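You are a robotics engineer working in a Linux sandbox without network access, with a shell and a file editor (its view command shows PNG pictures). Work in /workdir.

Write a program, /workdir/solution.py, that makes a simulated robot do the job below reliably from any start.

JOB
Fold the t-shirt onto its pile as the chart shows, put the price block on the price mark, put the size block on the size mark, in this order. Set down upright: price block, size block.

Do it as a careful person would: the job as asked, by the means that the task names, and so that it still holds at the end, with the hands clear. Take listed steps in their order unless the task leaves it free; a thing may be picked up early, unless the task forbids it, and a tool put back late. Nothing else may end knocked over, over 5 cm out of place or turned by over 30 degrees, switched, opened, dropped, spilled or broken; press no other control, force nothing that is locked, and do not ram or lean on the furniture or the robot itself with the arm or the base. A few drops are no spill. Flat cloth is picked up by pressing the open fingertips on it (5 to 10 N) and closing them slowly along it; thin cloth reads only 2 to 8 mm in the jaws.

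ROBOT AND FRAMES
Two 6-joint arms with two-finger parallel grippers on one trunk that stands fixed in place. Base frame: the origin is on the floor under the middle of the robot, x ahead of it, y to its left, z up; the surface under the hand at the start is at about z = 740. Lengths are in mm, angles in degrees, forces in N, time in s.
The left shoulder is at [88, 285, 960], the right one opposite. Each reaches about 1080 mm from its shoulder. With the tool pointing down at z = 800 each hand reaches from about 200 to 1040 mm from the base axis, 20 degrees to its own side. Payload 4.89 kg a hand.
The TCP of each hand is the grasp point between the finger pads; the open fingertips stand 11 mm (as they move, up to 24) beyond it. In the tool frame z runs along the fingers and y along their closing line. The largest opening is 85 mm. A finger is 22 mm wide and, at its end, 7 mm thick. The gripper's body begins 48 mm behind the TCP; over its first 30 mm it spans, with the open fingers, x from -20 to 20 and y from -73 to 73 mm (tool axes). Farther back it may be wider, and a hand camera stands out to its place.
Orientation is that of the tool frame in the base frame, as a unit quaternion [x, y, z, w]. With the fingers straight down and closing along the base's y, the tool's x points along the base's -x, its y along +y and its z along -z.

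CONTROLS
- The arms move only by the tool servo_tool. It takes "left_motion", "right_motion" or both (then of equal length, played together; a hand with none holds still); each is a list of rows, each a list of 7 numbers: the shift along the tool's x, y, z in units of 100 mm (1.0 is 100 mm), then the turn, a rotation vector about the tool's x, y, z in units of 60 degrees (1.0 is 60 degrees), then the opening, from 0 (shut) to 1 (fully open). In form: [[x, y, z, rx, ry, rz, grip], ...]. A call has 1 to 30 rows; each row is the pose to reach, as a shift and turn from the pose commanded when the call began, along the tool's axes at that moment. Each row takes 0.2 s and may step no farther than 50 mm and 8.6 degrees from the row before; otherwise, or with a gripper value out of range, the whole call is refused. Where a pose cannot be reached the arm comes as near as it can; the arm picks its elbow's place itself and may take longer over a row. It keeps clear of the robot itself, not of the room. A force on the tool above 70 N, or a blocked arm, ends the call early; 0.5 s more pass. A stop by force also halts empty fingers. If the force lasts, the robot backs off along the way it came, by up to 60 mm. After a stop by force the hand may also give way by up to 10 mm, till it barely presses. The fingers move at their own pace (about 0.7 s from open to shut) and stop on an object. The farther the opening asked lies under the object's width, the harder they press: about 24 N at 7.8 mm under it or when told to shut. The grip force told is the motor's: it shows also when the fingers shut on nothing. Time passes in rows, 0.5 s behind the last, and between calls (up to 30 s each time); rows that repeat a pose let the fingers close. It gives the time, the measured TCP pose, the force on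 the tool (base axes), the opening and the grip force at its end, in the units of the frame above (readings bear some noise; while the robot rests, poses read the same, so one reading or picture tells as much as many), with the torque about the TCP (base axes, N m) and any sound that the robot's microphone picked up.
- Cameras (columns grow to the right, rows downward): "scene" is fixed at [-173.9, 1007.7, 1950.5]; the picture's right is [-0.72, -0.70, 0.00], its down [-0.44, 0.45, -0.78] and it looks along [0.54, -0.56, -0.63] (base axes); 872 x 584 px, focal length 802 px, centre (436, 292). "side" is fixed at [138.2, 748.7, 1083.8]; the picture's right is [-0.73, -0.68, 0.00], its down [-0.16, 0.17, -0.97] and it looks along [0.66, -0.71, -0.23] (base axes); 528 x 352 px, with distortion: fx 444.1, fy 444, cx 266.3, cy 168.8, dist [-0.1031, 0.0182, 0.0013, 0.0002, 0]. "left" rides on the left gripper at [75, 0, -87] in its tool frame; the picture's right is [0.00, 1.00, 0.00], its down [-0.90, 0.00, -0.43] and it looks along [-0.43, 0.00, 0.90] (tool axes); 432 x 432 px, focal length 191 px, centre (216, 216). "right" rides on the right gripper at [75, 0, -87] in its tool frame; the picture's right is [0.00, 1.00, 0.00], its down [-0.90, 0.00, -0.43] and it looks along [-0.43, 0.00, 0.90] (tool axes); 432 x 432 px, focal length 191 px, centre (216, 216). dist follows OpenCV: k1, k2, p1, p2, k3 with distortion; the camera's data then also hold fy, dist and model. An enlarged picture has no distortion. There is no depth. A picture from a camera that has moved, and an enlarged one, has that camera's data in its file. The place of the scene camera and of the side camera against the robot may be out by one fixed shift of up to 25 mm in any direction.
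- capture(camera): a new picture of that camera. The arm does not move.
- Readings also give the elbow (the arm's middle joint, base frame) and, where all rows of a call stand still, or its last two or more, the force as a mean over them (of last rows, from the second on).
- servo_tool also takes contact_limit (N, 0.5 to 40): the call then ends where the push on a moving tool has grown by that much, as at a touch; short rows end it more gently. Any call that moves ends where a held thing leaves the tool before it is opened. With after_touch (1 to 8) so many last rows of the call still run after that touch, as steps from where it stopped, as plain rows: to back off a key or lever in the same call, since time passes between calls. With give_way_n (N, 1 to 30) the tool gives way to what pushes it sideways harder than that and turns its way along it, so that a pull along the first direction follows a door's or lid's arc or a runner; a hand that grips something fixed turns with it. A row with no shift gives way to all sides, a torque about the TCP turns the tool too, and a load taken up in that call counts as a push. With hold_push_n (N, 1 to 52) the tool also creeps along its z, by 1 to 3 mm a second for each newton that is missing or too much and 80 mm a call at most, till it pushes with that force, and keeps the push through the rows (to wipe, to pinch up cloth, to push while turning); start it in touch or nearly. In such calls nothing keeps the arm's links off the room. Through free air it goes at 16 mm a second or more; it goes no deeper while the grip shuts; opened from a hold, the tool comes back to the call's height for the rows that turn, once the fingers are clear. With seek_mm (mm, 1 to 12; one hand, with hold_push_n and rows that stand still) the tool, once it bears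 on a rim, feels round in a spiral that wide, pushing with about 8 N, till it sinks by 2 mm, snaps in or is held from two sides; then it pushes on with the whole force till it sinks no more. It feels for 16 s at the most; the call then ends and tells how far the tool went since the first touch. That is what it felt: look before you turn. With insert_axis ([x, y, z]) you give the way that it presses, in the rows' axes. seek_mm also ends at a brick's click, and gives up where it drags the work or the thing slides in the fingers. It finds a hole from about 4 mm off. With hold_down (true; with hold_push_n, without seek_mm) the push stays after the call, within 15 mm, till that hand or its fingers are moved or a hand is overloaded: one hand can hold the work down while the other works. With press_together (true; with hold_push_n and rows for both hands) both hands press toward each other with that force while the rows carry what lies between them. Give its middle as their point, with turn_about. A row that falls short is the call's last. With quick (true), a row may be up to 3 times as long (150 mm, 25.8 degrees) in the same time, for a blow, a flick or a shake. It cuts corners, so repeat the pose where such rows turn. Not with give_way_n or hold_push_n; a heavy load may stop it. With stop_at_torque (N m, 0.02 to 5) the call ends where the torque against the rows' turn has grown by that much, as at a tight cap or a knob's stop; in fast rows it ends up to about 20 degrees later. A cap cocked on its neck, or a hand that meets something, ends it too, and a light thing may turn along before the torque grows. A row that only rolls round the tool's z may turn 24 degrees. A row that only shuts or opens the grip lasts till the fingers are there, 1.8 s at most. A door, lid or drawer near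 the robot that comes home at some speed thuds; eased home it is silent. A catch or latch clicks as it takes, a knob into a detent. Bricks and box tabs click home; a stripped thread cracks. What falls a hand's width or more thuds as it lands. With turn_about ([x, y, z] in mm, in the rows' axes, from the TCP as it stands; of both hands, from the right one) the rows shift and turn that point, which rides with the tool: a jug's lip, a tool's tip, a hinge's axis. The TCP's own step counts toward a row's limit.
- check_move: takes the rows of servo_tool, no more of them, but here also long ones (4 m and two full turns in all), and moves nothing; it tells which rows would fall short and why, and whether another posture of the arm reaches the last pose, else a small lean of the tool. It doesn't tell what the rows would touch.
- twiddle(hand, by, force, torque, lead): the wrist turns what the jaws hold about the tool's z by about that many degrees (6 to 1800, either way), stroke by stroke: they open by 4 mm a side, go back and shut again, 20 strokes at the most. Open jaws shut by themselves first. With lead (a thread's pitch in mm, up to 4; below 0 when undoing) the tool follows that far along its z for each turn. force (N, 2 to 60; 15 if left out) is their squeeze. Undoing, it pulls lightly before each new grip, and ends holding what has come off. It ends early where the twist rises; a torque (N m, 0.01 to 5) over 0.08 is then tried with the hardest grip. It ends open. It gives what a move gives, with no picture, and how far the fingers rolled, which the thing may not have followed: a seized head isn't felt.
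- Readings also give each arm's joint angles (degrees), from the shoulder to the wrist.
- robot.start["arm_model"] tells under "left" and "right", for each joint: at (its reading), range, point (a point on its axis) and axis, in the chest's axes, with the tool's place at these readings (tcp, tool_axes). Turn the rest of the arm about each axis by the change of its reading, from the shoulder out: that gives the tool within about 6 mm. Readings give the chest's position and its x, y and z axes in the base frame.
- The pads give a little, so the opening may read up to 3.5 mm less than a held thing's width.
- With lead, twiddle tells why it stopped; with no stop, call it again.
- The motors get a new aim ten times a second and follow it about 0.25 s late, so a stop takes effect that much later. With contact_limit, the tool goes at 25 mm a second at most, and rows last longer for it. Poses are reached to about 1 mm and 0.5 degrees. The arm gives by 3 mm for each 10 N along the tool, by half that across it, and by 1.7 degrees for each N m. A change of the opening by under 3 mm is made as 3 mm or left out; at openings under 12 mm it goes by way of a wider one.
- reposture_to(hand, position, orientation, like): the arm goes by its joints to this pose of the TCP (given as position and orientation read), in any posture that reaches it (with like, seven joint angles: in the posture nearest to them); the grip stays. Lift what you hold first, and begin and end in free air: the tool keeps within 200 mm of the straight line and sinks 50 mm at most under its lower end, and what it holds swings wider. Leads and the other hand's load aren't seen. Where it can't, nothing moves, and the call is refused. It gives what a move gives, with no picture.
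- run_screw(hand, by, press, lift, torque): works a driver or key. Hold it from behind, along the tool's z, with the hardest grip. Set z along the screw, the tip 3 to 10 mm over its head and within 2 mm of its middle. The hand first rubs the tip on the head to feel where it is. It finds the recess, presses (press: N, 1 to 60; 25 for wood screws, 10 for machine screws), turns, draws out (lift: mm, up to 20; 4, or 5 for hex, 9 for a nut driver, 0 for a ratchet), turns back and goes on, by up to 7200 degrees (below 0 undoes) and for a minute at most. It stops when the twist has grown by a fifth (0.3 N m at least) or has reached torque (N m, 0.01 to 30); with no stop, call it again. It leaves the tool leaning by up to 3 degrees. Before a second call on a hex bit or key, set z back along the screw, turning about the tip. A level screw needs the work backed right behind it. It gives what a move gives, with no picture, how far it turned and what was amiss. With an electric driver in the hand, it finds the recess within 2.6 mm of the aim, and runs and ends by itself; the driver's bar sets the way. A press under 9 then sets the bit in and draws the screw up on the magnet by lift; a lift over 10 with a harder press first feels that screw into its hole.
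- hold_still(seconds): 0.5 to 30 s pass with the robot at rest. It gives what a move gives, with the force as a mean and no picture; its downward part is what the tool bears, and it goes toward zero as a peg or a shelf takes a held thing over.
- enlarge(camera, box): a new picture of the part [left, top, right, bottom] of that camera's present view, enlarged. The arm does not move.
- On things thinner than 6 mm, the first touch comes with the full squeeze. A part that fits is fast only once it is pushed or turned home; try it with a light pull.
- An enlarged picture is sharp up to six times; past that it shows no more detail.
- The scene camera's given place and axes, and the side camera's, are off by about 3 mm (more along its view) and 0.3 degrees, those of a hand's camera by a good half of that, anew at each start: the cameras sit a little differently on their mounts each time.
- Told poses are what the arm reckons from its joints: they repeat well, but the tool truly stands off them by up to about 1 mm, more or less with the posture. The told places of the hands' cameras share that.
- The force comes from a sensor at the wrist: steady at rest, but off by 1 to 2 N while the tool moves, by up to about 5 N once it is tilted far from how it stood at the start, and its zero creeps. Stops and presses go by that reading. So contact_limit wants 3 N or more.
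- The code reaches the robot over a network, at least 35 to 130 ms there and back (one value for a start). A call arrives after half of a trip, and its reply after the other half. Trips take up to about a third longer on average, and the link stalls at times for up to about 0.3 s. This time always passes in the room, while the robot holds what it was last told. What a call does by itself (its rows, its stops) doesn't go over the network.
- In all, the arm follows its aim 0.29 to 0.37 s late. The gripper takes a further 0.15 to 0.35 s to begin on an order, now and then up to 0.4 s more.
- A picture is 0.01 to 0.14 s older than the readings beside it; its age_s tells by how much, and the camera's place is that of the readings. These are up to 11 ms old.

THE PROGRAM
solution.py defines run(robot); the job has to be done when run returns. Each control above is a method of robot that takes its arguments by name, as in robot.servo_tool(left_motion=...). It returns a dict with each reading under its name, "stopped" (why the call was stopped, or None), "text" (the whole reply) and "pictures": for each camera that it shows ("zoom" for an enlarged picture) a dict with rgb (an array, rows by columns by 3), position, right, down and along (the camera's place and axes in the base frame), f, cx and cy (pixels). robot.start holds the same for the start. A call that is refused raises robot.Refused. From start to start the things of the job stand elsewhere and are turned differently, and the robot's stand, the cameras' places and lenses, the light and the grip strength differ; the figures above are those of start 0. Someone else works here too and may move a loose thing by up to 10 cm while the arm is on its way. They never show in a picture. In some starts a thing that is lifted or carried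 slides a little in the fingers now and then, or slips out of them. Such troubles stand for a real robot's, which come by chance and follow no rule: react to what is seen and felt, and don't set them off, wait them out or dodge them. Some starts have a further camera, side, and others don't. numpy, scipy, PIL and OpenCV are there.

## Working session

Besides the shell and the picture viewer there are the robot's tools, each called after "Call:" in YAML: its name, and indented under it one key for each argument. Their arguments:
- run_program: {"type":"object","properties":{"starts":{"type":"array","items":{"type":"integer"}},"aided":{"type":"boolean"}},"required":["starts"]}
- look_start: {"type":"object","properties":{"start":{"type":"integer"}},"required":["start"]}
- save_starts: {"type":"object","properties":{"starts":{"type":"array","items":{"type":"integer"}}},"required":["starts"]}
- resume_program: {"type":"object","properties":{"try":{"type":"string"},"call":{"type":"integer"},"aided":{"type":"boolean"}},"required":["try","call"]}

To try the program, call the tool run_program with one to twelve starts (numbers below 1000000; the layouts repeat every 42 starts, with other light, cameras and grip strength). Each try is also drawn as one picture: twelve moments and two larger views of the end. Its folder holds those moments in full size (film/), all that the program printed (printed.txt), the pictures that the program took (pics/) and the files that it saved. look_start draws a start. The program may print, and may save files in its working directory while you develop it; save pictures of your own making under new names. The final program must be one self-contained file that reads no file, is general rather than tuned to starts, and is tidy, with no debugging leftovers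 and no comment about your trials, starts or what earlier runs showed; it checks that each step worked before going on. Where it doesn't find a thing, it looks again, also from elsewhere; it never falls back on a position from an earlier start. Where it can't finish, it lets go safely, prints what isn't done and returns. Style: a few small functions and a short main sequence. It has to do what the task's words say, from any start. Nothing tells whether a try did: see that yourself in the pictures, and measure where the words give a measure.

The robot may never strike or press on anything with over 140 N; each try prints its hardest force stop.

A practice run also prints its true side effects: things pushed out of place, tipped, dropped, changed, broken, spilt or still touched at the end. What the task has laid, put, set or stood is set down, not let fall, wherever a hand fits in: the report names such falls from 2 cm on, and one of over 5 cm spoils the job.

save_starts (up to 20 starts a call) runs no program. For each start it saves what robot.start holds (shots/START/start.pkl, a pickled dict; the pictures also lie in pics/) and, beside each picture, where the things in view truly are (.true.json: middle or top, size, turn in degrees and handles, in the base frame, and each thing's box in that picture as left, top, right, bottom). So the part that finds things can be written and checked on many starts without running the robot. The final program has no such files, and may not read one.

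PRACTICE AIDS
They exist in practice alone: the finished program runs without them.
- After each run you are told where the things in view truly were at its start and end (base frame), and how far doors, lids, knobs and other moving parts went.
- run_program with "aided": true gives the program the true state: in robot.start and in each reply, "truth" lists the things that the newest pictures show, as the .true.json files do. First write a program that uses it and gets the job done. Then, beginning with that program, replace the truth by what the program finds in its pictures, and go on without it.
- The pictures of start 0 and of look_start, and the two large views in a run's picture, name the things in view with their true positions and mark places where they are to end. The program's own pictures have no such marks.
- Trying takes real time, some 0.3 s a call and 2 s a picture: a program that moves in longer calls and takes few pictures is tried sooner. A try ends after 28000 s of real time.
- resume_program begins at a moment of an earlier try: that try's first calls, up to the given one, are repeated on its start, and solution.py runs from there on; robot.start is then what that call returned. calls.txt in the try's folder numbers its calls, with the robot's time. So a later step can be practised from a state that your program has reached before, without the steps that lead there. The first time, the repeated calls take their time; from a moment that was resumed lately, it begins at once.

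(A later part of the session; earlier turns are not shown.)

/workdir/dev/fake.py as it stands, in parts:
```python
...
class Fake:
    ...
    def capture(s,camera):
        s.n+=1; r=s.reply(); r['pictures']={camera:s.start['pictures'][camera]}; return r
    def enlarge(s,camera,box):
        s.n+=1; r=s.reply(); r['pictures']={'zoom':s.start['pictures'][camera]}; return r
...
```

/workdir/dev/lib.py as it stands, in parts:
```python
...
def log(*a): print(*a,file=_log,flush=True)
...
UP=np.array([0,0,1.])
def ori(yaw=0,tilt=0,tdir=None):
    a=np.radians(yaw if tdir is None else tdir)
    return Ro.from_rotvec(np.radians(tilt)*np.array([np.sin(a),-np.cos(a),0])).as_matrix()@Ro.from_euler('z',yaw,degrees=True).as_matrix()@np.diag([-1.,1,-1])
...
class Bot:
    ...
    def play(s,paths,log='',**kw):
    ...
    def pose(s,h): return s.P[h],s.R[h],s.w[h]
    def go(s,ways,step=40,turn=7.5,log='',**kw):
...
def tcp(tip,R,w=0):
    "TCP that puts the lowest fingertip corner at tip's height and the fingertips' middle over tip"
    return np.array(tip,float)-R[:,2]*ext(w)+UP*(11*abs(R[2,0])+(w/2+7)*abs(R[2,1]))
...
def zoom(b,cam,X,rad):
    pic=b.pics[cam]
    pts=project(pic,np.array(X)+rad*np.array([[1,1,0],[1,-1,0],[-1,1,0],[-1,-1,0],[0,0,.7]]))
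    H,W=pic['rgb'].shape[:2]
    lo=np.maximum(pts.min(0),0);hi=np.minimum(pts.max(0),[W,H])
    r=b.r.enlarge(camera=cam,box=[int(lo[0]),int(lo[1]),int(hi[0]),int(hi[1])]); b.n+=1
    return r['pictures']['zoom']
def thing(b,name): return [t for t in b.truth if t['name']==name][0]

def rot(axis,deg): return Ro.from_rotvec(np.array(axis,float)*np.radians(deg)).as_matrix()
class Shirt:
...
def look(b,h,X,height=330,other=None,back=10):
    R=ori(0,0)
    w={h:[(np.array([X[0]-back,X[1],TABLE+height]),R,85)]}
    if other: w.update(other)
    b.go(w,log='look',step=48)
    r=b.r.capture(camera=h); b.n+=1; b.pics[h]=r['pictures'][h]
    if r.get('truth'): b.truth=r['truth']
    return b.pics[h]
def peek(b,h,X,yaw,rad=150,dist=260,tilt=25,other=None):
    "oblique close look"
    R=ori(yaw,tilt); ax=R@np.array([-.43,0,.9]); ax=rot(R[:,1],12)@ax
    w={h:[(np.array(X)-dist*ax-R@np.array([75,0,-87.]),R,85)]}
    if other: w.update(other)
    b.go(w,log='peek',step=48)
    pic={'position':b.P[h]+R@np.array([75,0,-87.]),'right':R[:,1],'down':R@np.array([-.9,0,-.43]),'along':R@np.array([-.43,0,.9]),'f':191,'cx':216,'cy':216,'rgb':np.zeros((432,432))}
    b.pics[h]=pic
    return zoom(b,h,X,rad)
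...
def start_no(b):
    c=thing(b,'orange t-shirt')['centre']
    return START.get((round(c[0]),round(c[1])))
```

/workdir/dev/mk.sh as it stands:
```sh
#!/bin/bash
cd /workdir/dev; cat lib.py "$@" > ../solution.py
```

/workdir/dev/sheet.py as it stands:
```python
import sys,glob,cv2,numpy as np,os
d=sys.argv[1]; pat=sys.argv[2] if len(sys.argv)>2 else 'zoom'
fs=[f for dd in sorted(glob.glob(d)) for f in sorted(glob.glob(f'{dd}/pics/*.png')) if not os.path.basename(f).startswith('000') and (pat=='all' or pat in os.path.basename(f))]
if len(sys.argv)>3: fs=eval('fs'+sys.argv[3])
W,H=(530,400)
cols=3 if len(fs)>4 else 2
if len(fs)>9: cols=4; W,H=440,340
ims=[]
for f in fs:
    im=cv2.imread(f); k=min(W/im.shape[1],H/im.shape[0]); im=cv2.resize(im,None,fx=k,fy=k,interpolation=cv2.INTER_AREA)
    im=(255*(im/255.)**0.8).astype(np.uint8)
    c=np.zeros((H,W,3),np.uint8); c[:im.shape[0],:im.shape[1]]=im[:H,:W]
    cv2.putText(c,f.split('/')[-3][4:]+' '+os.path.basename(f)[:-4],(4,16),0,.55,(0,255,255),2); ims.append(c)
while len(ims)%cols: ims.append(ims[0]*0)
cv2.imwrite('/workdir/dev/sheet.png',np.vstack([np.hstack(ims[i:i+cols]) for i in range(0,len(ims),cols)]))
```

Call:
run_program:
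  starts: [3,12,6,5]
  aided: true

```text
start 3: the program ran to its end; ended at 22 s after 13 calls; force stops 0; side effects: none; picture: runs/008_start3/film.png
truly, at the start (base frame, mm): orange t-shirt middle [835.0, -262.0, 742.0], its own corners (two of the hem, then the upper outer ends) [[608.0, -434.0, 742.0], [600.0, -101.0, 742.0], [944.0, -7.0, 743.0], [956.0, -512.0, 743.0]], the middle of its top edge [1038.0, -257.0, 742.0], 100% lying open; price block middle [794.0, 312.0, 757.0], turned 150.0 degrees; price mark top [647.0, 190.0, 740.0], turned -90.0 degrees; size block middle [657.0, 362.0, 757.0], turned 30.0 degrees; size mark top [647.0, 95.0, 740.0], turned -90.0 degrees; folded orange t-shirt middle [827.0, 129.0, 792.0], turned -86.0 degrees; folded orange t-shirt middle [840.0, 131.0, 771.0], turned -85.0 degrees; folded orange t-shirt middle [834.0, 134.0, 750.0], turned -88.0 degrees
truly, at the end (base frame, mm): orange t-shirt middle [817.0, -279.0, 743.0], its own corners (two of the hem, then the upper outer ends) [[621.0, -475.0, 742.0], [617.0, -275.0, 765.0], [872.0, -25.0, 744.0], [968.0, -501.0, 741.0]], the middle of its top edge [1014.0, -238.0, 742.0], 95% lying open; price block middle [794.0, 312.0, 757.0], turned 150.0 degrees; price mark top [647.0, 190.0, 740.0], turned -90.0 degrees; size block middle [657.0, 362.0, 757.0], turned 30.0 degrees; size mark top [647.0, 95.0, 740.0], turned -90.0 degrees; folded orange t-shirt middle [827.0, 129.0, 792.0], turned -86.0 degrees; folded orange t-shirt middle [840.0, 131.0, 771.0], turned -85.0 degrees; folded orange t-shirt middle [834.0, 134.0, 750.0], turned -88.0 degrees; folding chart middle [1169.0, -196.0, 879.0], turned -90.0 degrees

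start 12: the program ran to its end; ended at 23 s after 13 calls; force stops 0; side effects: none; picture: runs/008_start12/film.png
truly, at the start (base frame, mm): orange t-shirt middle [840.0, -269.0, 742.0], its own corners (two of the hem, then the upper outer ends) [[620.0, -451.0, 742.0], [598.0, -119.0, 742.0], [938.0, -9.0, 743.0], [972.0, -513.0, 743.0]], the middle of its top edge [1042.0, -255.0, 742.0], 100% lying open; price block middle [767.0, 283.0, 757.0], turned -113.0 degrees; price mark top [647.0, 190.0, 740.0], turned -90.0 degrees; size block middle [885.0, 335.0, 757.0], turned -173.0 degrees; size mark top [647.0, 95.0, 740.0], turned -90.0 degrees; folded orange t-shirt middle [795.0, 112.0, 792.0], turned -84.0 degrees; folded orange t-shirt middle [808.0, 116.0, 771.0], turned -83.0 degrees; folded orange t-shirt middle [801.0, 119.0, 750.0], turned -86.0 degrees
truly, at the end (base frame, mm): orange t-shirt middle [829.0, -291.0, 744.0], its own corners (two of the hem, then the upper outer ends) [[642.0, -488.0, 742.0], [610.0, -298.0, 760.0], [862.0, -38.0, 745.0], [983.0, -506.0, 741.0]], the middle of its top edge [1025.0, -242.0, 742.0], 91% lying open; price block middle [767.0, 283.0, 757.0], turned -113.0 degrees; price mark top [647.0, 190.0, 740.0], turned -90.0 degrees; size block middle [885.0, 335.0, 757.0], turned -173.0 degrees; size mark top [647.0, 95.0, 740.0], turned -90.0 degrees; folded orange t-shirt middle [794.0, 112.0, 792.0], turned -85.0 degrees; folded orange t-shirt middle [807.0, 116.0, 771.0], turned -84.0 degrees; folded orange t-shirt middle [801.0, 119.0, 750.0], turned -86.0 degrees; folding chart middle [1179.0, -205.0, 879.0], turned -91.0 degrees

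start 6: the program ran to its end; ended at 22 s after 13 calls; force stops 0; side effects: none; picture: runs/008_start6/film.png
truly, at the start (base frame, mm): orange t-shirt middle [840.0, -281.0, 742.0], its own corners (two of the hem, then the upper outer ends) [[616.0, -458.0, 742.0], [601.0, -125.0, 742.0], [943.0, -24.0, 743.0], [966.0, -528.0, 743.0]], the middle of its top edge [1043.0, -272.0, 742.0], 100% lying open; price block middle [666.0, 284.0, 757.0], turned -170.0 degrees; price mark top [647.0, 190.0, 740.0], turned -90.0 degrees; size block middle [775.0, 318.0, 757.0], turned 53.0 degrees; size mark top [647.0, 95.0, 740.0], turned -90.0 degrees; folded orange t-shirt middle [860.0, 139.0, 792.0], turned -80.0 degrees; folded orange t-shirt middle [872.0, 144.0, 771.0], turned -79.0 degrees
truly, at the end (base frame, mm): orange t-shirt middle [838.0, -365.0, 745.0], its own corners (two of the hem, then the upper outer ends) [[620.0, -512.0, 742.0], [612.0, -314.0, 769.0], [903.0, -353.0, 754.0], [971.0, -571.0, 742.0]], the middle of its top edge [1038.0, -314.0, 742.0], 77% lying open; price block middle [666.0, 284.0, 757.0], turned -170.0 degrees; price mark top [647.0, 190.0, 740.0], turned -90.0 degrees; size block middle [775.0, 318.0, 757.0], turned 53.0 degrees; size mark top [647.0, 95.0, 740.0], turned -90.0 degrees; folded orange t-shirt middle [860.0, 139.0, 792.0], turned -80.0 degrees; folded orange t-shirt middle [872.0, 144.0, 771.0], turned -79.0 degrees; folded orange t-shirt middle [865.0, 149.0, 750.0], turned -82.0 degrees

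start 5: the program ran to its end; ended at 23 s after 13 calls; force stops 0; side effects: none; picture: runs/008_start5/film.png
truly, at the start (base frame, mm): orange t-shirt middle [856.0, -284.0, 742.0], its own corners (two of the hem, then the upper outer ends) [[629.0, -457.0, 742.0], [620.0, -124.0, 742.0], [964.0, -29.0, 742.0], [977.0, -533.0, 743.0]], the middle of its top edge [1059.0, -279.0, 742.0], 100% lying open; price block middle [878.0, 340.0, 757.0], turned 94.0 degrees; price mark top [647.0, 190.0, 740.0], turned -90.0 degrees; size block middle [618.0, 264.0, 757.0], turned -87.0 degrees; size mark top [647.0, 95.0, 740.0], turned -90.0 degrees; folded orange t-shirt middle [806.0, 144.0, 792.0], turned -109.0 degrees; folded orange t-shirt middle [814.0, 137.0, 771.0], turned -108.0 degrees
truly, at the end (base frame, mm): orange t-shirt middle [854.0, -358.0, 744.0], its own corners (two of the hem, then the upper outer ends) [[620.0, -482.0, 742.0], [629.0, -304.0, 750.0], [957.0, -399.0, 758.0], [963.0, -575.0, 741.0]], the middle of its top edge [1057.0, -327.0, 742.0], 77% lying open; price block middle [878.0, 340.0, 757.0], turned 94.0 degrees; price mark top [647.0, 190.0, 740.0], turned -90.0 degrees; size block middle [618.0, 264.0, 757.0], turned -87.0 degrees; size mark top [647.0, 95.0, 740.0], turned -90.0 degrees; folded orange t-shirt middle [806.0, 144.0, 792.0], turned -109.0 degrees; folded orange t-shirt middle [814.0, 137.0, 771.0], turned -108.0 degrees; folded orange t-shirt middle [809.0, 146.0, 750.0], turned -110.0 degrees; folding chart middle [1185.0, -176.0, 879.0], turned -92.0 degrees
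```

```bash
cd /workdir; for d in runs/008*; do echo $d; grep -E 'lift|wall' $d/log.txt | cut -c1-130; done; python3 dev/sheet.py 'runs/008*' zoom
```

```text
runs/008_start12
[4] lift t=8.9 r [924.8, -29.4, 772.2] err [ 0.   0.2 -3.5] F [0.5, 1.6, 0.5] w 1.9 f 2.3  real 15.3
[4] lift t=8.9 l [606.2, -144.2, 770.0] err [-0.4 -0.5 -3.8] F [1.1, -1.2, 1.5] w 1.9 f 21.1  real 15.3
wall 126.04220008850098 {'name': 'orange t-shirt', 'centre': [829.0, -291.0, 744.0], 'corners': [[974.0, -515.0, 742.0], [1029.0, 
runs/008_start3
[4] lift t=8.2 r [931.4, -33.5, 771.4] err [ 0.1 -0.9 -5. ] F [-1.5, -0.6, -1.2] w 0.0 f 28.8  real 10.0
[4] lift t=8.2 l [605.8, -130.9, 773.1] err [-0.4 -0.1 -3.1] F [-1.3, 1.8, 0.0] w 4.1 f 8.3  real 10.0
wall 122.40564060211182 {'name': 'orange t-shirt', 'centre': [817.0, -279.0, 743.0], 'corners': [[960.0, -510.0, 742.0], [959.0, -
runs/008_start5
[4] lift t=8.4 r [936.9, -53.1, 768.8] err [ 0.  -1.1 -6.1] F [-1.5, 0.8, -1.4] w 2.3 f 5.0  real 8.3
[4] lift t=8.4 l [627.0, -145.7, 772.0] err [ 0.1  0.4 -3.4] F [-2.8, 0.3, -0.8] w 2.0 f 29.9  real 8.3
wall 115.05410432815552 {'name': 'orange t-shirt', 'centre': [854.0, -358.0, 744.0], 'corners': [[963.0, -575.0, 741.0], [1055.0, 
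runs/008_start6
[4] lift t=8.4 r [906.6, -65.3, 771.6] err [-0.3 -0.1 -4.9] F [0.0, -1.1, 0.6] w 1.6 f 43.7  real 11.5
[4] lift t=8.4 l [610.8, -155.3, 770.0] err [ 0.1  0.5 -5.2] F [0.5, 0.5, -0.7] w 2.9 f 6.4  real 11.5
wall 129.44475388526917 {'name': 'orange t-shirt', 'centre': [838.0, -365.0, 745.0], 'corners': [[620.0, -512.0, 742.0], [971.0, -
```

View /workdir/dev/sheet.png

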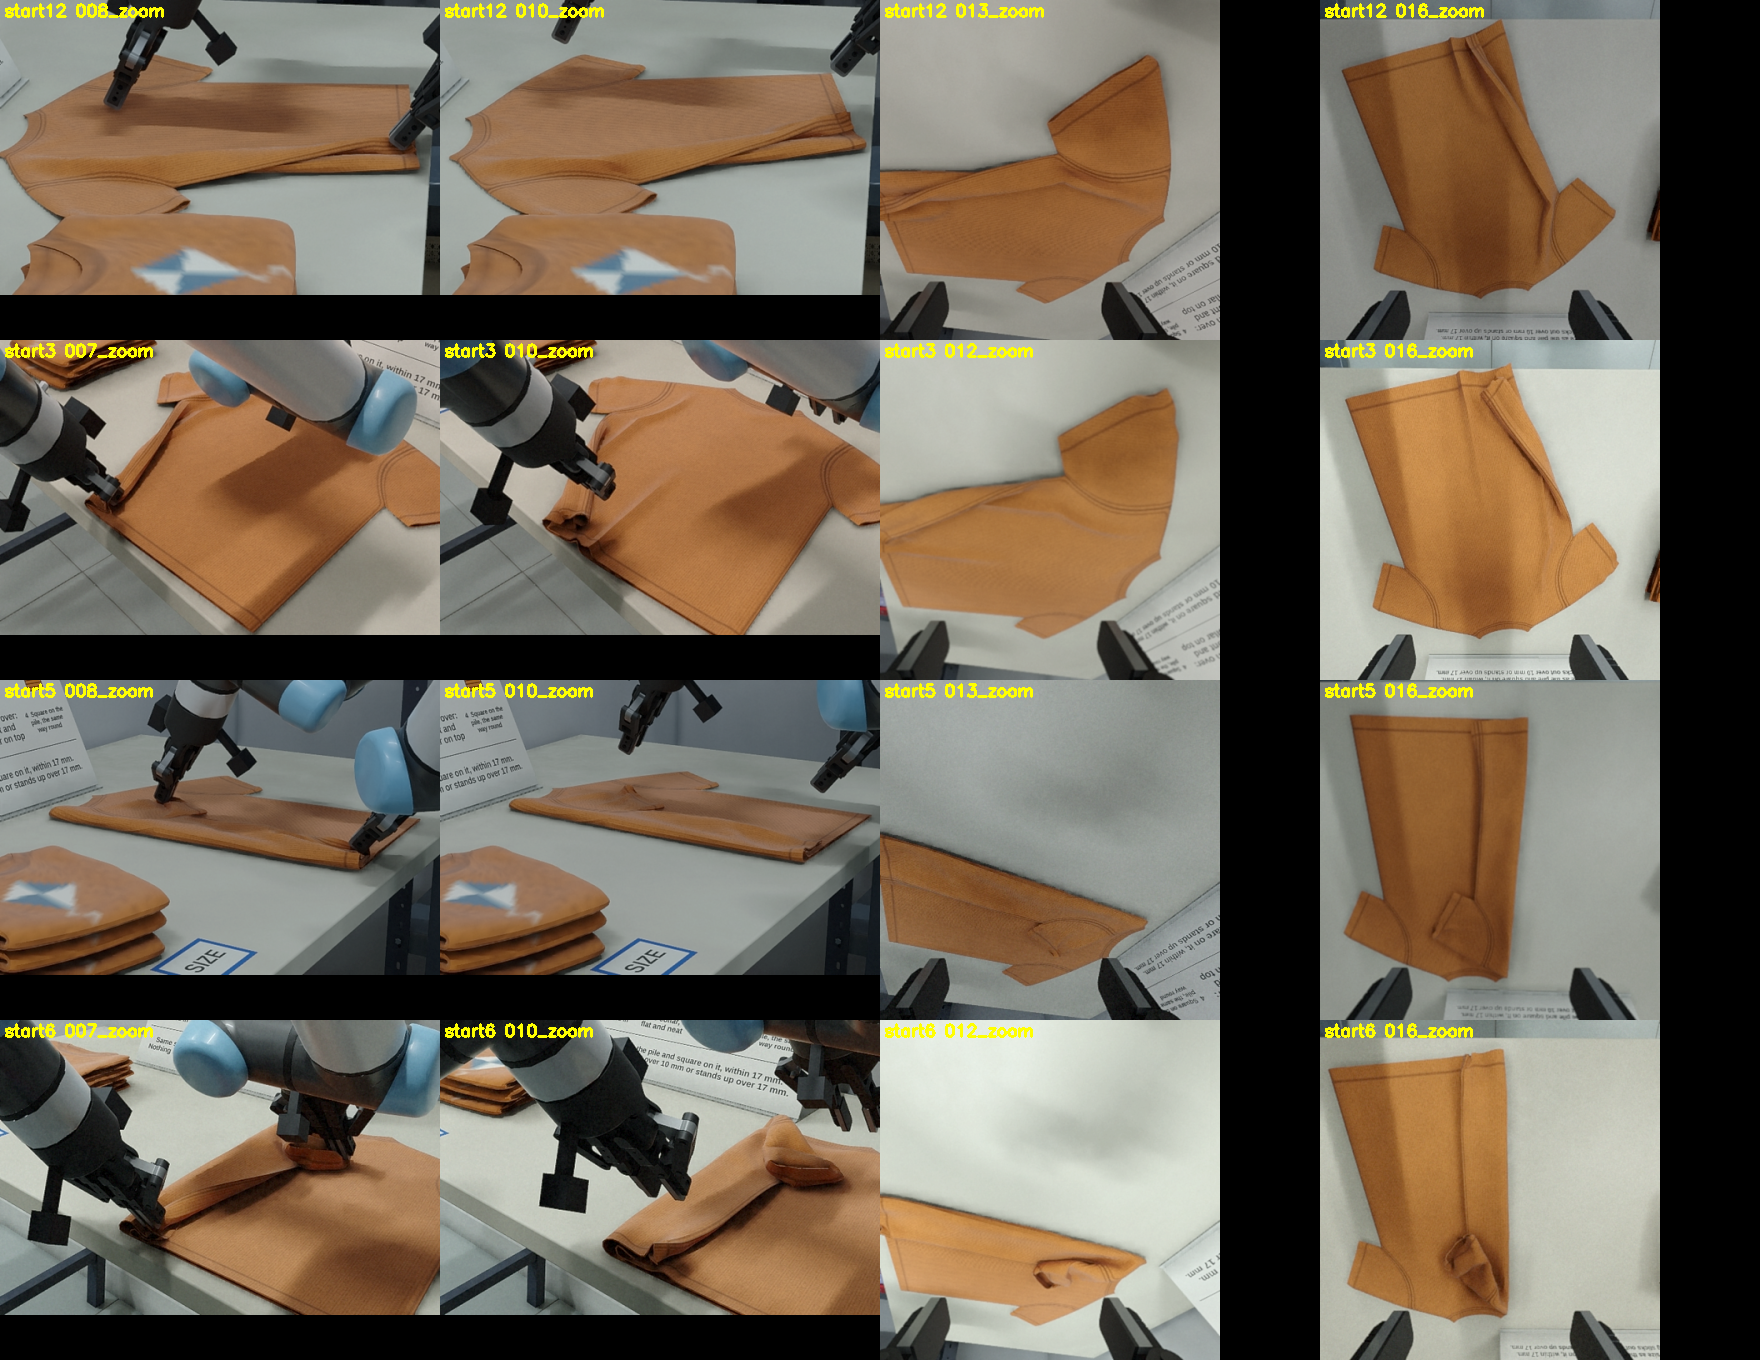

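```bash
cd /workdir/dev; cat >> lib.py <<'E'
def fingers(b,h,r=55):
    b.n+=1; return b.r.enlarge(camera=h,box=[216-r,245-r,216+r,245+r])['pictures']['zoom']
E
cat > e5.py <<'E'
def run(robot):
    t0=time.time()
    b=Bot(robot); b.pics=dict(robot.start['pictures']); n=start_no(b)
    b.go({'left':[((550,300,1000),ori(0),85)]})
    h='right'
    # a, side, inner depth, opening, profile, force, tilt
    trials={3:[(60,-1,22,32,[0],7,0),(200,-1,22,32,[26,20,14,0],7,0),(60,1,16,26,[0],4,25),(200,1,30,40,[0],7,25)],
            12:[(60,-1,22,32,[26,20,14,8,4,0],7,0),(200,-1,12,22,[0],7,0),(60,1,22,32,[16,0],10,25),(200,1,22,32,[0],3,25)]}[n]
    for a,sd,dep,w,prof,F,tilt in trials:
        S=Shirt(thing(b,'orange t-shirt'))
        R=rot(S.u,-sd*4)@ori(S.yaw,tilt); X=S(a,sd*(167-dep+w/2)); d=-sd*S.v*w/2
        log('trial',a,sd,dep,w,prof,F,tilt)
        b.go({h:[(tcp(X+UP*60,R,w),R,w),(tcp(X+UP*4,R,w),R,w)]},log='over',step=48)
        b.play({h:[b.pose(h)]*4},hold_push_n=F,log='press')
        fingers(b,h)
        if len(prof)==1: rows=[(b.P[h]+d*k,b.R[h],0) for k in (.01,.3,.7,1,1,1)]
        else: rows=[(b.P[h]+d*(1-x/w),b.R[h],x) for x in prof+[0,0,0]]
        b.play({h:rows},hold_push_n=F,log='pinch')
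        b.play({h:[(b.P[h]+UP*8,b.R[h],0),(b.P[h]+UP*16,b.R[h],0),(b.P[h]+UP*24,b.R[h],0)]},log='lift')
        fingers(b,h)
        b.play({h:[(b.P[h]-UP*12,b.R[h],0),(b.P[h]-UP*12-d,b.R[h],w),(b.P[h]-UP*12-d,b.R[h],w),(b.P[h]+UP*30-d,b.R[h],w)]},log='release')
        fingers(b,h,80)
        r=robot.capture(camera='side'); b.truth=r['truth']; b.n+=1
    log('wall',time.time()-t0, thing(b,'orange t-shirt'))
E
./mk.sh e5.py; python3 fake.py 3 12
```

```text
start 3 time 31 calls 37

start 12 time 31 calls 37
```

Call:
run_program:
  starts: [3,12]
  aided: true

```text
start 3: the program ran to its end; ended at 40 s after 37 calls; force stops 0; side effects: none; picture: runs/009_start3/film.png
truly, at the start (base frame, mm): orange t-shirt middle [835.0, -262.0, 742.0], its own corners (two of the hem, then the upper outer ends) [[608.0, -434.0, 742.0], [600.0, -101.0, 742.0], [944.0, -7.0, 743.0], [956.0, -512.0, 743.0]], the middle of its top edge [1038.0, -257.0, 742.0], 100% lying open; price block middle [794.0, 312.0, 757.0], turned 150.0 degrees; price mark top [647.0, 190.0, 740.0], turned -90.0 degrees; size block middle [657.0, 362.0, 757.0], turned 30.0 degrees; size mark top [647.0, 95.0, 740.0], turned -90.0 degrees; folded orange t-shirt middle [827.0, 129.0, 792.0], turned -86.0 degrees; folded orange t-shirt middle [840.0, 131.0, 771.0], turned -85.0 degrees; folded orange t-shirt middle [834.0, 134.0, 750.0], turned -88.0 degrees
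truly, at the end (base frame, mm): orange t-shirt middle [824.0, -262.0, 742.0], its own corners (two of the hem, then the upper outer ends) [[609.0, -434.0, 742.0], [595.0, -101.0, 742.0], [921.0, -9.0, 741.0], [941.0, -510.0, 742.0]], the middle of its top edge [1024.0, -256.0, 742.0], 100% lying open; price block middle [794.0, 312.0, 757.0], turned 150.0 degrees; price mark top [647.0, 190.0, 740.0], turned -90.0 degrees; size block middle [657.0, 362.0, 757.0], turned 30.0 degrees; size mark top [647.0, 95.0, 740.0], turned -90.0 degrees; folded orange t-shirt middle [827.0, 129.0, 792.0], turned -86.0 degrees; folded orange t-shirt middle [840.0, 131.0, 771.0], turned -85.0 degrees; folded orange t-shirt middle [834.0, 134.0, 750.0], turned -88.0 degrees; folding chart middle [1169.0, -196.0, 879.0], turned -90.0 degrees

start 12: the program ran to its end; ended at 38 s after 37 calls; force stops 0; side effects: none; picture: runs/009_start12/film.png
truly, at the start (base frame, mm): orange t-shirt middle [840.0, -269.0, 742.0], its own corners (two of the hem, then the upper outer ends) [[620.0, -451.0, 742.0], [598.0, -119.0, 742.0], [938.0, -9.0, 743.0], [972.0, -513.0, 743.0]], the middle of its top edge [1042.0, -255.0, 742.0], 100% lying open; price block middle [767.0, 283.0, 757.0], turned -113.0 degrees; price mark top [647.0, 190.0, 740.0], turned -90.0 degrees; size block middle [885.0, 335.0, 757.0], turned -173.0 degrees; size mark top [647.0, 95.0, 740.0], turned -90.0 degrees; folded orange t-shirt middle [795.0, 112.0, 792.0], turned -84.0 degrees; folded orange t-shirt middle [808.0, 116.0, 771.0], turned -83.0 degrees; folded orange t-shirt middle [801.0, 119.0, 750.0], turned -86.0 degrees
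truly, at the end (base frame, mm): orange t-shirt middle [835.0, -277.0, 742.0], its own corners (two of the hem, then the upper outer ends) [[629.0, -454.0, 745.0], [603.0, -127.0, 744.0], [928.0, -17.0, 742.0], [965.0, -520.0, 742.0]], the middle of its top edge [1036.0, -262.0, 742.0], 100% lying open; price block middle [767.0, 283.0, 757.0], turned -113.0 degrees; price mark top [647.0, 190.0, 740.0], turned -90.0 degrees; size block middle [885.0, 335.0, 757.0], turned -173.0 degrees; size mark top [647.0, 95.0, 740.0], turned -90.0 degrees; folded orange t-shirt middle [795.0, 112.0, 792.0], turned -84.0 degrees; folded orange t-shirt middle [808.0, 116.0, 771.0], turned -83.0 degrees; folded orange t-shirt middle [801.0, 119.0, 750.0], turned -86.0 degrees; folding chart middle [1179.0, -205.0, 879.0], turned -91.0 degrees
```

```bash
cd /workdir; for d in runs/009*; do echo $d; grep -E 'trial|pinch|lift' $d/log.txt | cut -c1-130; done; sed -i 's/if len(fs)>9: cols=4; W,H=440,340/if len(fs)>9: cols=4; W,H=440,340\nif len(fs)>16: cols=6; W,H=300,300/' dev/sheet.py; python3 dev/sheet.py 'runs/009*' zoom
```

```text
runs/009_start12
trial 60 -1 22 32 [26, 20, 14, 8, 4, 0] 7 0
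[5] pinch t=7.9 r [679.9, -427.5, 765.7] err [ 0.4 -1.2  1.5] F [0.3, -1.8, 6.2] w 4.7 f 7.1  real 15.5
[6] lift t=9.2 r [679.2, -426.0, 785.8] err [-0.7  1.5 -3.9] F [0.3, 0.4, -0.6] w 4.3 f 5.4  real 7.8
trial 200 -1 12 22 [0] 7 0
[14] pinch t=17.5 r [828.0, -432.3, 765.1] err [ 0.4 -0.5  0.4] F [0.0, -2.0, 7.4] w 0.0 f 15.8  real 20.3
[15] lift t=18.8 r [827.5, -431.4, 785.9] err [-0.5  0.9 -3.2] F [0.2, 0.0, -0.6] w 0.0 f 16.1  real 10.6
trial 60 1 22 32 [16, 0] 10 25
[23] pinch t=26.4 r [657.5, -143.6, 767.8] err [1.3 0.9 1.1] F [0.2, 4.0, 10.8] w 1.6 f 20.8  real 10.0
[24] lift t=27.7 r [656.8, -144.6, 787.4] err [-0.7 -1.  -4.4] F [0.2, 1.6, 0.9] w 1.2 f 20.5  real 11.9
trial 200 1 22 32 [0] 3 25
[32] pinch t=35.2 r [797.5, -132.0, 768.5] err [ 1.   0.4 -1.7] F [0.5, 1.5, 1.1] w 0.0 f 15.6  real 9.2
[33] lift t=36.5 r [797.5, -132.0, 792.0] err [ 0.   0.  -0.5] F [0.5, 1.4, 0.1] w 0.0 f 16.2  real 4.1
runs/009_start3
trial 60 -1 22 32 [0] 7 0
[5] pinch t=8.2 r [668.1, -412.3, 765.7] err [ 0.5 -0.2  1.2] F [1.2, -1.5, 6.5] w 1.9 f 35.6  real 16.3
[6] lift t=9.6 r [667.7, -411.9, 787.1] err [-0.4  0.4 -2.6] F [0.2, 0.6, -0.1] w 1.9 f 36.1  real 7.2
trial 200 -1 22 32 [26, 20, 14, 0] 7 0
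[14] pinch t=17.1 r [812.1, -420.2, 766.0] err [ 0.1 -0.3  1.4] F [1.0, 0.2, 7.6] w 1.1 f 35.8  real 13.6
[15] lift t=18.4 r [811.7, -419.6, 786.5] err [-0.4  0.6 -3.5] F [0.0, 0.1, -0.3] w 1.1 f 36.0  real 10.6
trial 60 1 16 26 [0] 4 25
[23] pinch t=27.6 r [647.5, -132.0, 767.8] err [ 1.   0.1 -0.3] F [-2.1, 0.9, 3.9] w 0.0 f 26.3  real 14.4
[24] lift t=28.9 r [647.1, -133.0, 790.0] err [-0.4 -1.  -1.8] F [-1.5, -0.1, -0.9] w 0.0 f 25.8  real 4.8
trial 200 1 30 40 [0] 7 25
[32] pinch t=36.5 r [789.5, -136.1, 767.2] err [0.8 0.7 0.6] F [-2.9, 0.8, 6.8] w 2.2 f 36.2  real 12.7
[33] lift t=37.8 r [789.1, -136.9, 787.1] err [-0.4 -0.8 -4.1] F [-1.7, -0.2, -1.0] w 2.2 f 35.5  real 6.6
```

View /workdir/dev/sheet.png

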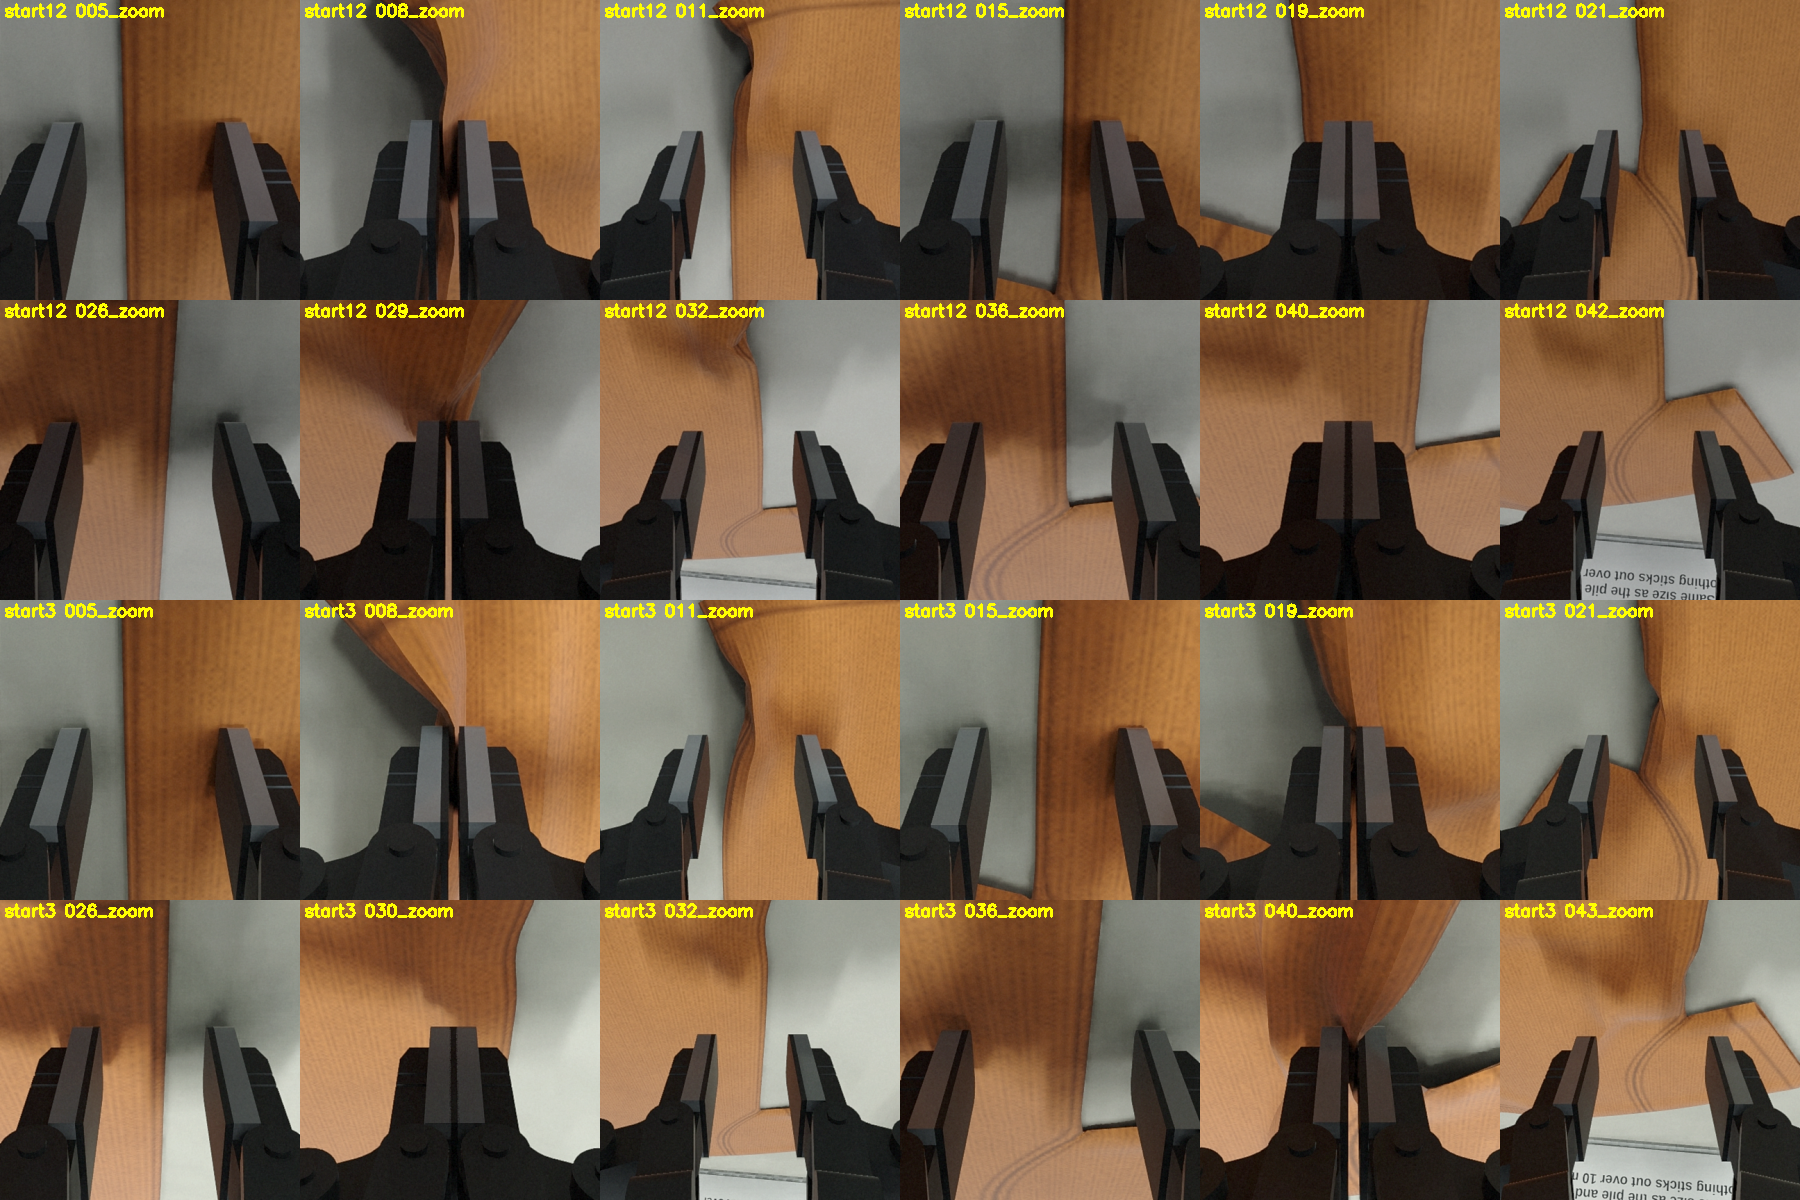

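```bash
cd /workdir/dev; sed -i 's/ax=rot(R\[:,1\],12)@ax/ax=rot(R[:,1],8)@ax/' lib.py; cat > e6.py <<'E'
def pinch(b,g,w,force=8):
    "g: hand -> (point, R, shift while closing)"
    b.go({h:[(tcp(X+UP*70,R,w),R,w),(tcp(X+UP*4,R,w),R,w)] for h,(X,R,d) in g.items()},log='over',step=48)
    b.play({h:[b.pose(h)]*4 for h in g},hold_push_n=force,log='press')
    b.play({h:[(b.P[h]+g[h][2]*k,b.R[h],x) for k,x in ((.15,w*.75),(.4,w*.5),(.7,0),(1,0),(1,0),(1,0))] for h in g},hold_push_n=force,log='pinch')
    b.play({h:[(b.P[h]+UP*9,b.R[h],0)] for h in g},log='lift')
def run(robot):
    t0=time.time()
    b=Bot(robot); b.pics=dict(robot.start['pictures']); n=start_no(b)
    S=Shirt(thing(b,'orange t-shirt'))
    F=92; w=34
    # along cuff from the upper corner, depth, release height, comb length, roll
    c,dep,hc,comb,roll={3:(35,24,11,30,-15),12:(35,24,11,0,25),6:(22,24,16,30,0),5:(50,24,11,10,-30)}[n]
    e=np.array([-.856,-.517]); nn=np.array([-.517,.856])
    G={'right':(np.array([341,261])+c*e-dep*nn,31,25),'left':(np.array([20,167-dep]),0,38)}
    g={}
    for h,(p,yaw,tilt) in G.items():
        R=ori(S.yaw+yaw,tilt); m=R[:,1].copy(); R=rot(np.cross(m,UP),-3)@R
        g[h]=(S(*p)+m*w/2,R,-m*w/2)
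    pinch(b,g,w)
    paths={}; ends={}
    for h,(p,yaw,tilt) in G.items():
        r=p[1]-F; paths[h]=[]
        for t in np.linspace(0,1,17)[1:]:
            Rt=ori(S.yaw+yaw*(1-2*t),tilt); Rt=rot(np.cross(Rt[:,1],UP),roll*t)@Rt
            X=S(p[0],F+r*np.cos(t*np.pi),6+(hc-6)*t+.8*r*np.sin(t*np.pi))
            paths[h].append((tcp(X,Rt),Rt,0))
        ends[h]=X,Rt,-ori(S.yaw-yaw)[:,1]
    b.play(paths,log='arc')
    fingers(b,'right',80);fingers(b,'left',80)
    paths={}
    for h,(X,Rt,d) in ends.items():
        paths[h]=[(tcp(X+d*k,Rt,24),Rt,24) for k in [0,4,10,12]+list(range(20,comb+13,8))]+[(tcp(X+d*(comb+20)+UP*k,Rt,24),Rt,24) for k in (15,60)]
    b.play(paths,log='comb')
    peek(b,'left',S(170,20),-25,rad=170,dist=400,tilt=30,other={'right':[((600,-650,1000),ori(0),85)]})
    look(b,'right',S(220,0),other={'left':[((550,200,950),ori(0),85)]})
    zoom(b,'right',S(200,0),200)
    t=thing(b,'orange t-shirt'); log('wall',round(time.time()-t0), t['top_z'],[p[2] for p in t['own_corners']])
E
./mk.sh e6.py; python3 fake.py 3 12 6 5
```

```text
start 3 time 17 calls 13

start 12 time 17 calls 13

start 6 time 18 calls 13

start 5 time 18 calls 13
```

Call:
run_program:
  starts: [3,12,6,5]
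  aided: true

```text
start 3: the program ran to its end; ended at 20 s after 13 calls; force stops 0; side effects: none; picture: runs/010_start3/film.png
truly, at the start (base frame, mm): orange t-shirt middle [835.0, -262.0, 742.0], its own corners (two of the hem, then the upper outer ends) [[608.0, -434.0, 742.0], [600.0, -101.0, 742.0], [944.0, -7.0, 743.0], [956.0, -512.0, 743.0]], the middle of its top edge [1038.0, -257.0, 742.0], 100% lying open; price block middle [794.0, 312.0, 757.0], turned 150.0 degrees; price mark top [647.0, 190.0, 740.0], turned -90.0 degrees; size block middle [657.0, 362.0, 757.0], turned 30.0 degrees; size mark top [647.0, 95.0, 740.0], turned -90.0 degrees; folded orange t-shirt middle [827.0, 129.0, 792.0], turned -86.0 degrees; folded orange t-shirt middle [840.0, 131.0, 771.0], turned -85.0 degrees; folded orange t-shirt middle [834.0, 134.0, 750.0], turned -88.0 degrees
truly, at the end (base frame, mm): orange t-shirt middle [831.0, -285.0, 745.0], its own corners (two of the hem, then the upper outer ends) [[605.0, -424.0, 742.0], [603.0, -234.0, 752.0], [911.0, -284.0, 755.0], [954.0, -500.0, 742.0]], the middle of its top edge [1033.0, -244.0, 742.0], 78% lying open; price block middle [794.0, 312.0, 757.0], turned 150.0 degrees; price mark top [647.0, 190.0, 740.0], turned -90.0 degrees; size block middle [657.0, 362.0, 757.0], turned 30.0 degrees; size mark top [647.0, 95.0, 740.0], turned -90.0 degrees; folded orange t-shirt middle [827.0, 129.0, 792.0], turned -86.0 degrees; folded orange t-shirt middle [840.0, 131.0, 771.0], turned -85.0 degrees; folded orange t-shirt middle [834.0, 134.0, 750.0], turned -88.0 degrees; folding chart middle [1169.0, -196.0, 879.0], turned -90.0 degrees

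start 12: the program ran to its end; ended at 19 s after 13 calls; force stops 0; side effects: none; picture: runs/010_start12/film.png
truly, at the start (base frame, mm): orange t-shirt middle [840.0, -269.0, 742.0], its own corners (two of the hem, then the upper outer ends) [[620.0, -451.0, 742.0], [598.0, -119.0, 742.0], [938.0, -9.0, 743.0], [972.0, -513.0, 743.0]], the middle of its top edge [1042.0, -255.0, 742.0], 100% lying open; price block middle [767.0, 283.0, 757.0], turned -113.0 degrees; price mark top [647.0, 190.0, 740.0], turned -90.0 degrees; size block middle [885.0, 335.0, 757.0], turned -173.0 degrees; size mark top [647.0, 95.0, 740.0], turned -90.0 degrees; folded orange t-shirt middle [795.0, 112.0, 792.0], turned -84.0 degrees; folded orange t-shirt middle [808.0, 116.0, 771.0], turned -83.0 degrees; folded orange t-shirt middle [801.0, 119.0, 750.0], turned -86.0 degrees
truly, at the end (base frame, mm): orange t-shirt middle [840.0, -295.0, 745.0], its own corners (two of the hem, then the upper outer ends) [[621.0, -445.0, 742.0], [605.0, -246.0, 751.0], [943.0, -312.0, 758.0], [975.0, -502.0, 742.0]], the middle of its top edge [1039.0, -242.0, 742.0], 78% lying open; price block middle [767.0, 283.0, 757.0], turned -113.0 degrees; price mark top [647.0, 190.0, 740.0], turned -90.0 degrees; size block middle [885.0, 335.0, 757.0], turned -173.0 degrees; size mark top [647.0, 95.0, 740.0], turned -90.0 degrees; folded orange t-shirt middle [795.0, 112.0, 792.0], turned -84.0 degrees; folded orange t-shirt middle [808.0, 116.0, 771.0], turned -83.0 degrees; folded orange t-shirt middle [801.0, 119.0, 750.0], turned -86.0 degrees; folding chart middle [1179.0, -205.0, 879.0], turned -91.0 degrees

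start 6: the program ran to its end; ended at 22 s after 13 calls; force stops 0; side effects: none; picture: runs/010_start6/film.png
truly, at the start (base frame, mm): orange t-shirt middle [840.0, -281.0, 742.0], its own corners (two of the hem, then the upper outer ends) [[616.0, -458.0, 742.0], [601.0, -125.0, 742.0], [943.0, -24.0, 743.0], [966.0, -528.0, 743.0]], the middle of its top edge [1043.0, -272.0, 742.0], 100% lying open; price block middle [666.0, 284.0, 757.0], turned -170.0 degrees; price mark top [647.0, 190.0, 740.0], turned -90.0 degrees; size block middle [775.0, 318.0, 757.0], turned 53.0 degrees; size mark top [647.0, 95.0, 740.0], turned -90.0 degrees; folded orange t-shirt middle [860.0, 139.0, 792.0], turned -80.0 degrees; folded orange t-shirt middle [872.0, 144.0, 771.0], turned -79.0 degrees
truly, at the end (base frame, mm): orange t-shirt middle [835.0, -312.0, 744.0], its own corners (two of the hem, then the upper outer ends) [[615.0, -454.0, 742.0], [607.0, -268.0, 753.0], [934.0, -354.0, 762.0], [967.0, -518.0, 742.0]], the middle of its top edge [1035.0, -259.0, 742.0], 76% lying open; price block middle [666.0, 284.0, 757.0], turned -170.0 degrees; price mark top [647.0, 190.0, 740.0], turned -90.0 degrees; size block middle [775.0, 318.0, 757.0], turned 53.0 degrees; size mark top [647.0, 95.0, 740.0], turned -90.0 degrees; folded orange t-shirt middle [860.0, 139.0, 792.0], turned -80.0 degrees; folded orange t-shirt middle [872.0, 144.0, 771.0], turned -79.0 degrees; folded orange t-shirt middle [865.0, 149.0, 750.0], turned -82.0 degrees

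start 5: the program ran to its end; ended at 21 s after 13 calls; force stops 0; side effects: none; picture: runs/010_start5/film.png
truly, at the start (base frame, mm): orange t-shirt middle [856.0, -284.0, 742.0], its own corners (two of the hem, then the upper outer ends) [[629.0, -457.0, 742.0], [620.0, -124.0, 742.0], [964.0, -29.0, 742.0], [977.0, -533.0, 743.0]], the middle of its top edge [1059.0, -279.0, 742.0], 100% lying open; price block middle [878.0, 340.0, 757.0], turned 94.0 degrees; price mark top [647.0, 190.0, 740.0], turned -90.0 degrees; size block middle [618.0, 264.0, 757.0], turned -87.0 degrees; size mark top [647.0, 95.0, 740.0], turned -90.0 degrees; folded orange t-shirt middle [806.0, 144.0, 792.0], turned -109.0 degrees; folded orange t-shirt middle [814.0, 137.0, 771.0], turned -108.0 degrees
truly, at the end (base frame, mm): orange t-shirt middle [853.0, -317.0, 745.0], its own corners (two of the hem, then the upper outer ends) [[630.0, -450.0, 742.0], [624.0, -262.0, 752.0], [937.0, -370.0, 767.0], [978.0, -523.0, 742.0]], the middle of its top edge [1054.0, -267.0, 742.0], 75% lying open; price block middle [878.0, 340.0, 757.0], turned 94.0 degrees; price mark top [647.0, 190.0, 740.0], turned -90.0 degrees; size block middle [618.0, 264.0, 757.0], turned -87.0 degrees; size mark top [647.0, 95.0, 740.0], turned -90.0 degrees; folded orange t-shirt middle [806.0, 144.0, 792.0], turned -109.0 degrees; folded orange t-shirt middle [814.0, 137.0, 771.0], turned -108.0 degrees; folded orange t-shirt middle [809.0, 146.0, 750.0], turned -110.0 degrees; folding chart middle [1185.0, -176.0, 879.0], turned -92.0 degrees
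```

```bash
cd /workdir; for d in runs/010*; do echo $d; grep -E 'lift|wall' $d/log.txt | cut -c1-130; done; python3 dev/sheet.py 'runs/010*' zoom
```

```text
runs/010_start12
[4] lift t=7.7 r [911.0, -42.8, 771.0] err [ 0.1 -0.1 -4.6] F [0.3, 1.3, 0.3] w 1.9 f 21.0  real 7.5
[4] lift t=7.7 l [610.6, -140.5, 770.7] err [-0.1  0.2 -3.9] F [1.3, -1.4, 1.3] w 2.5 f 21.1  real 7.5
wall 85 782.0 [742.0, 751.0, 758.0, 742.0]
runs/010_start3
[4] lift t=7.4 r [916.4, -39.1, 770.9] err [-0.1 -1.  -5.1] F [-0.7, -0.4, -0.9] w 1.9 f 35.8  real 10.0
[4] lift t=7.4 l [611.1, -123.3, 773.9] err [ 1.   0.2 -1.7] F [-2.0, 1.2, -0.2] w 1.9 f 36.4  real 10.0
wall 97 778.0 [742.0, 752.0, 755.0, 742.0]
runs/010_start5
[4] lift t=8.2 r [924.3, -69.3, 770.4] err [ 0.4 -1.  -6.6] F [-1.7, 0.7, -1.6] w 2.6 f 30.2  real 6.2
[4] lift t=8.2 l [631.5, -146.9, 771.9] err [ 0.5  0.1 -3.4] F [-2.8, 0.2, -1.1] w 2.6 f 4.8  real 6.2
wall 88 767.0 [742.0, 752.0, 767.0, 742.0]
runs/010_start6
[4] lift t=7.9 r [927.1, -50.2, 772.5] err [ 0.8 -0.2 -4.5] F [-0.6, 0.1, 0.5] w 2.0 f 43.7  real 6.4
[4] lift t=7.9 l [615.8, -147.1, 769.3] err [ 0.6  0.3 -5.4] F [0.9, 0.6, -1.0] w 2.0 f 44.1  real 6.4
wall 82 768.0 [742.0, 753.0, 762.0, 742.0]
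```

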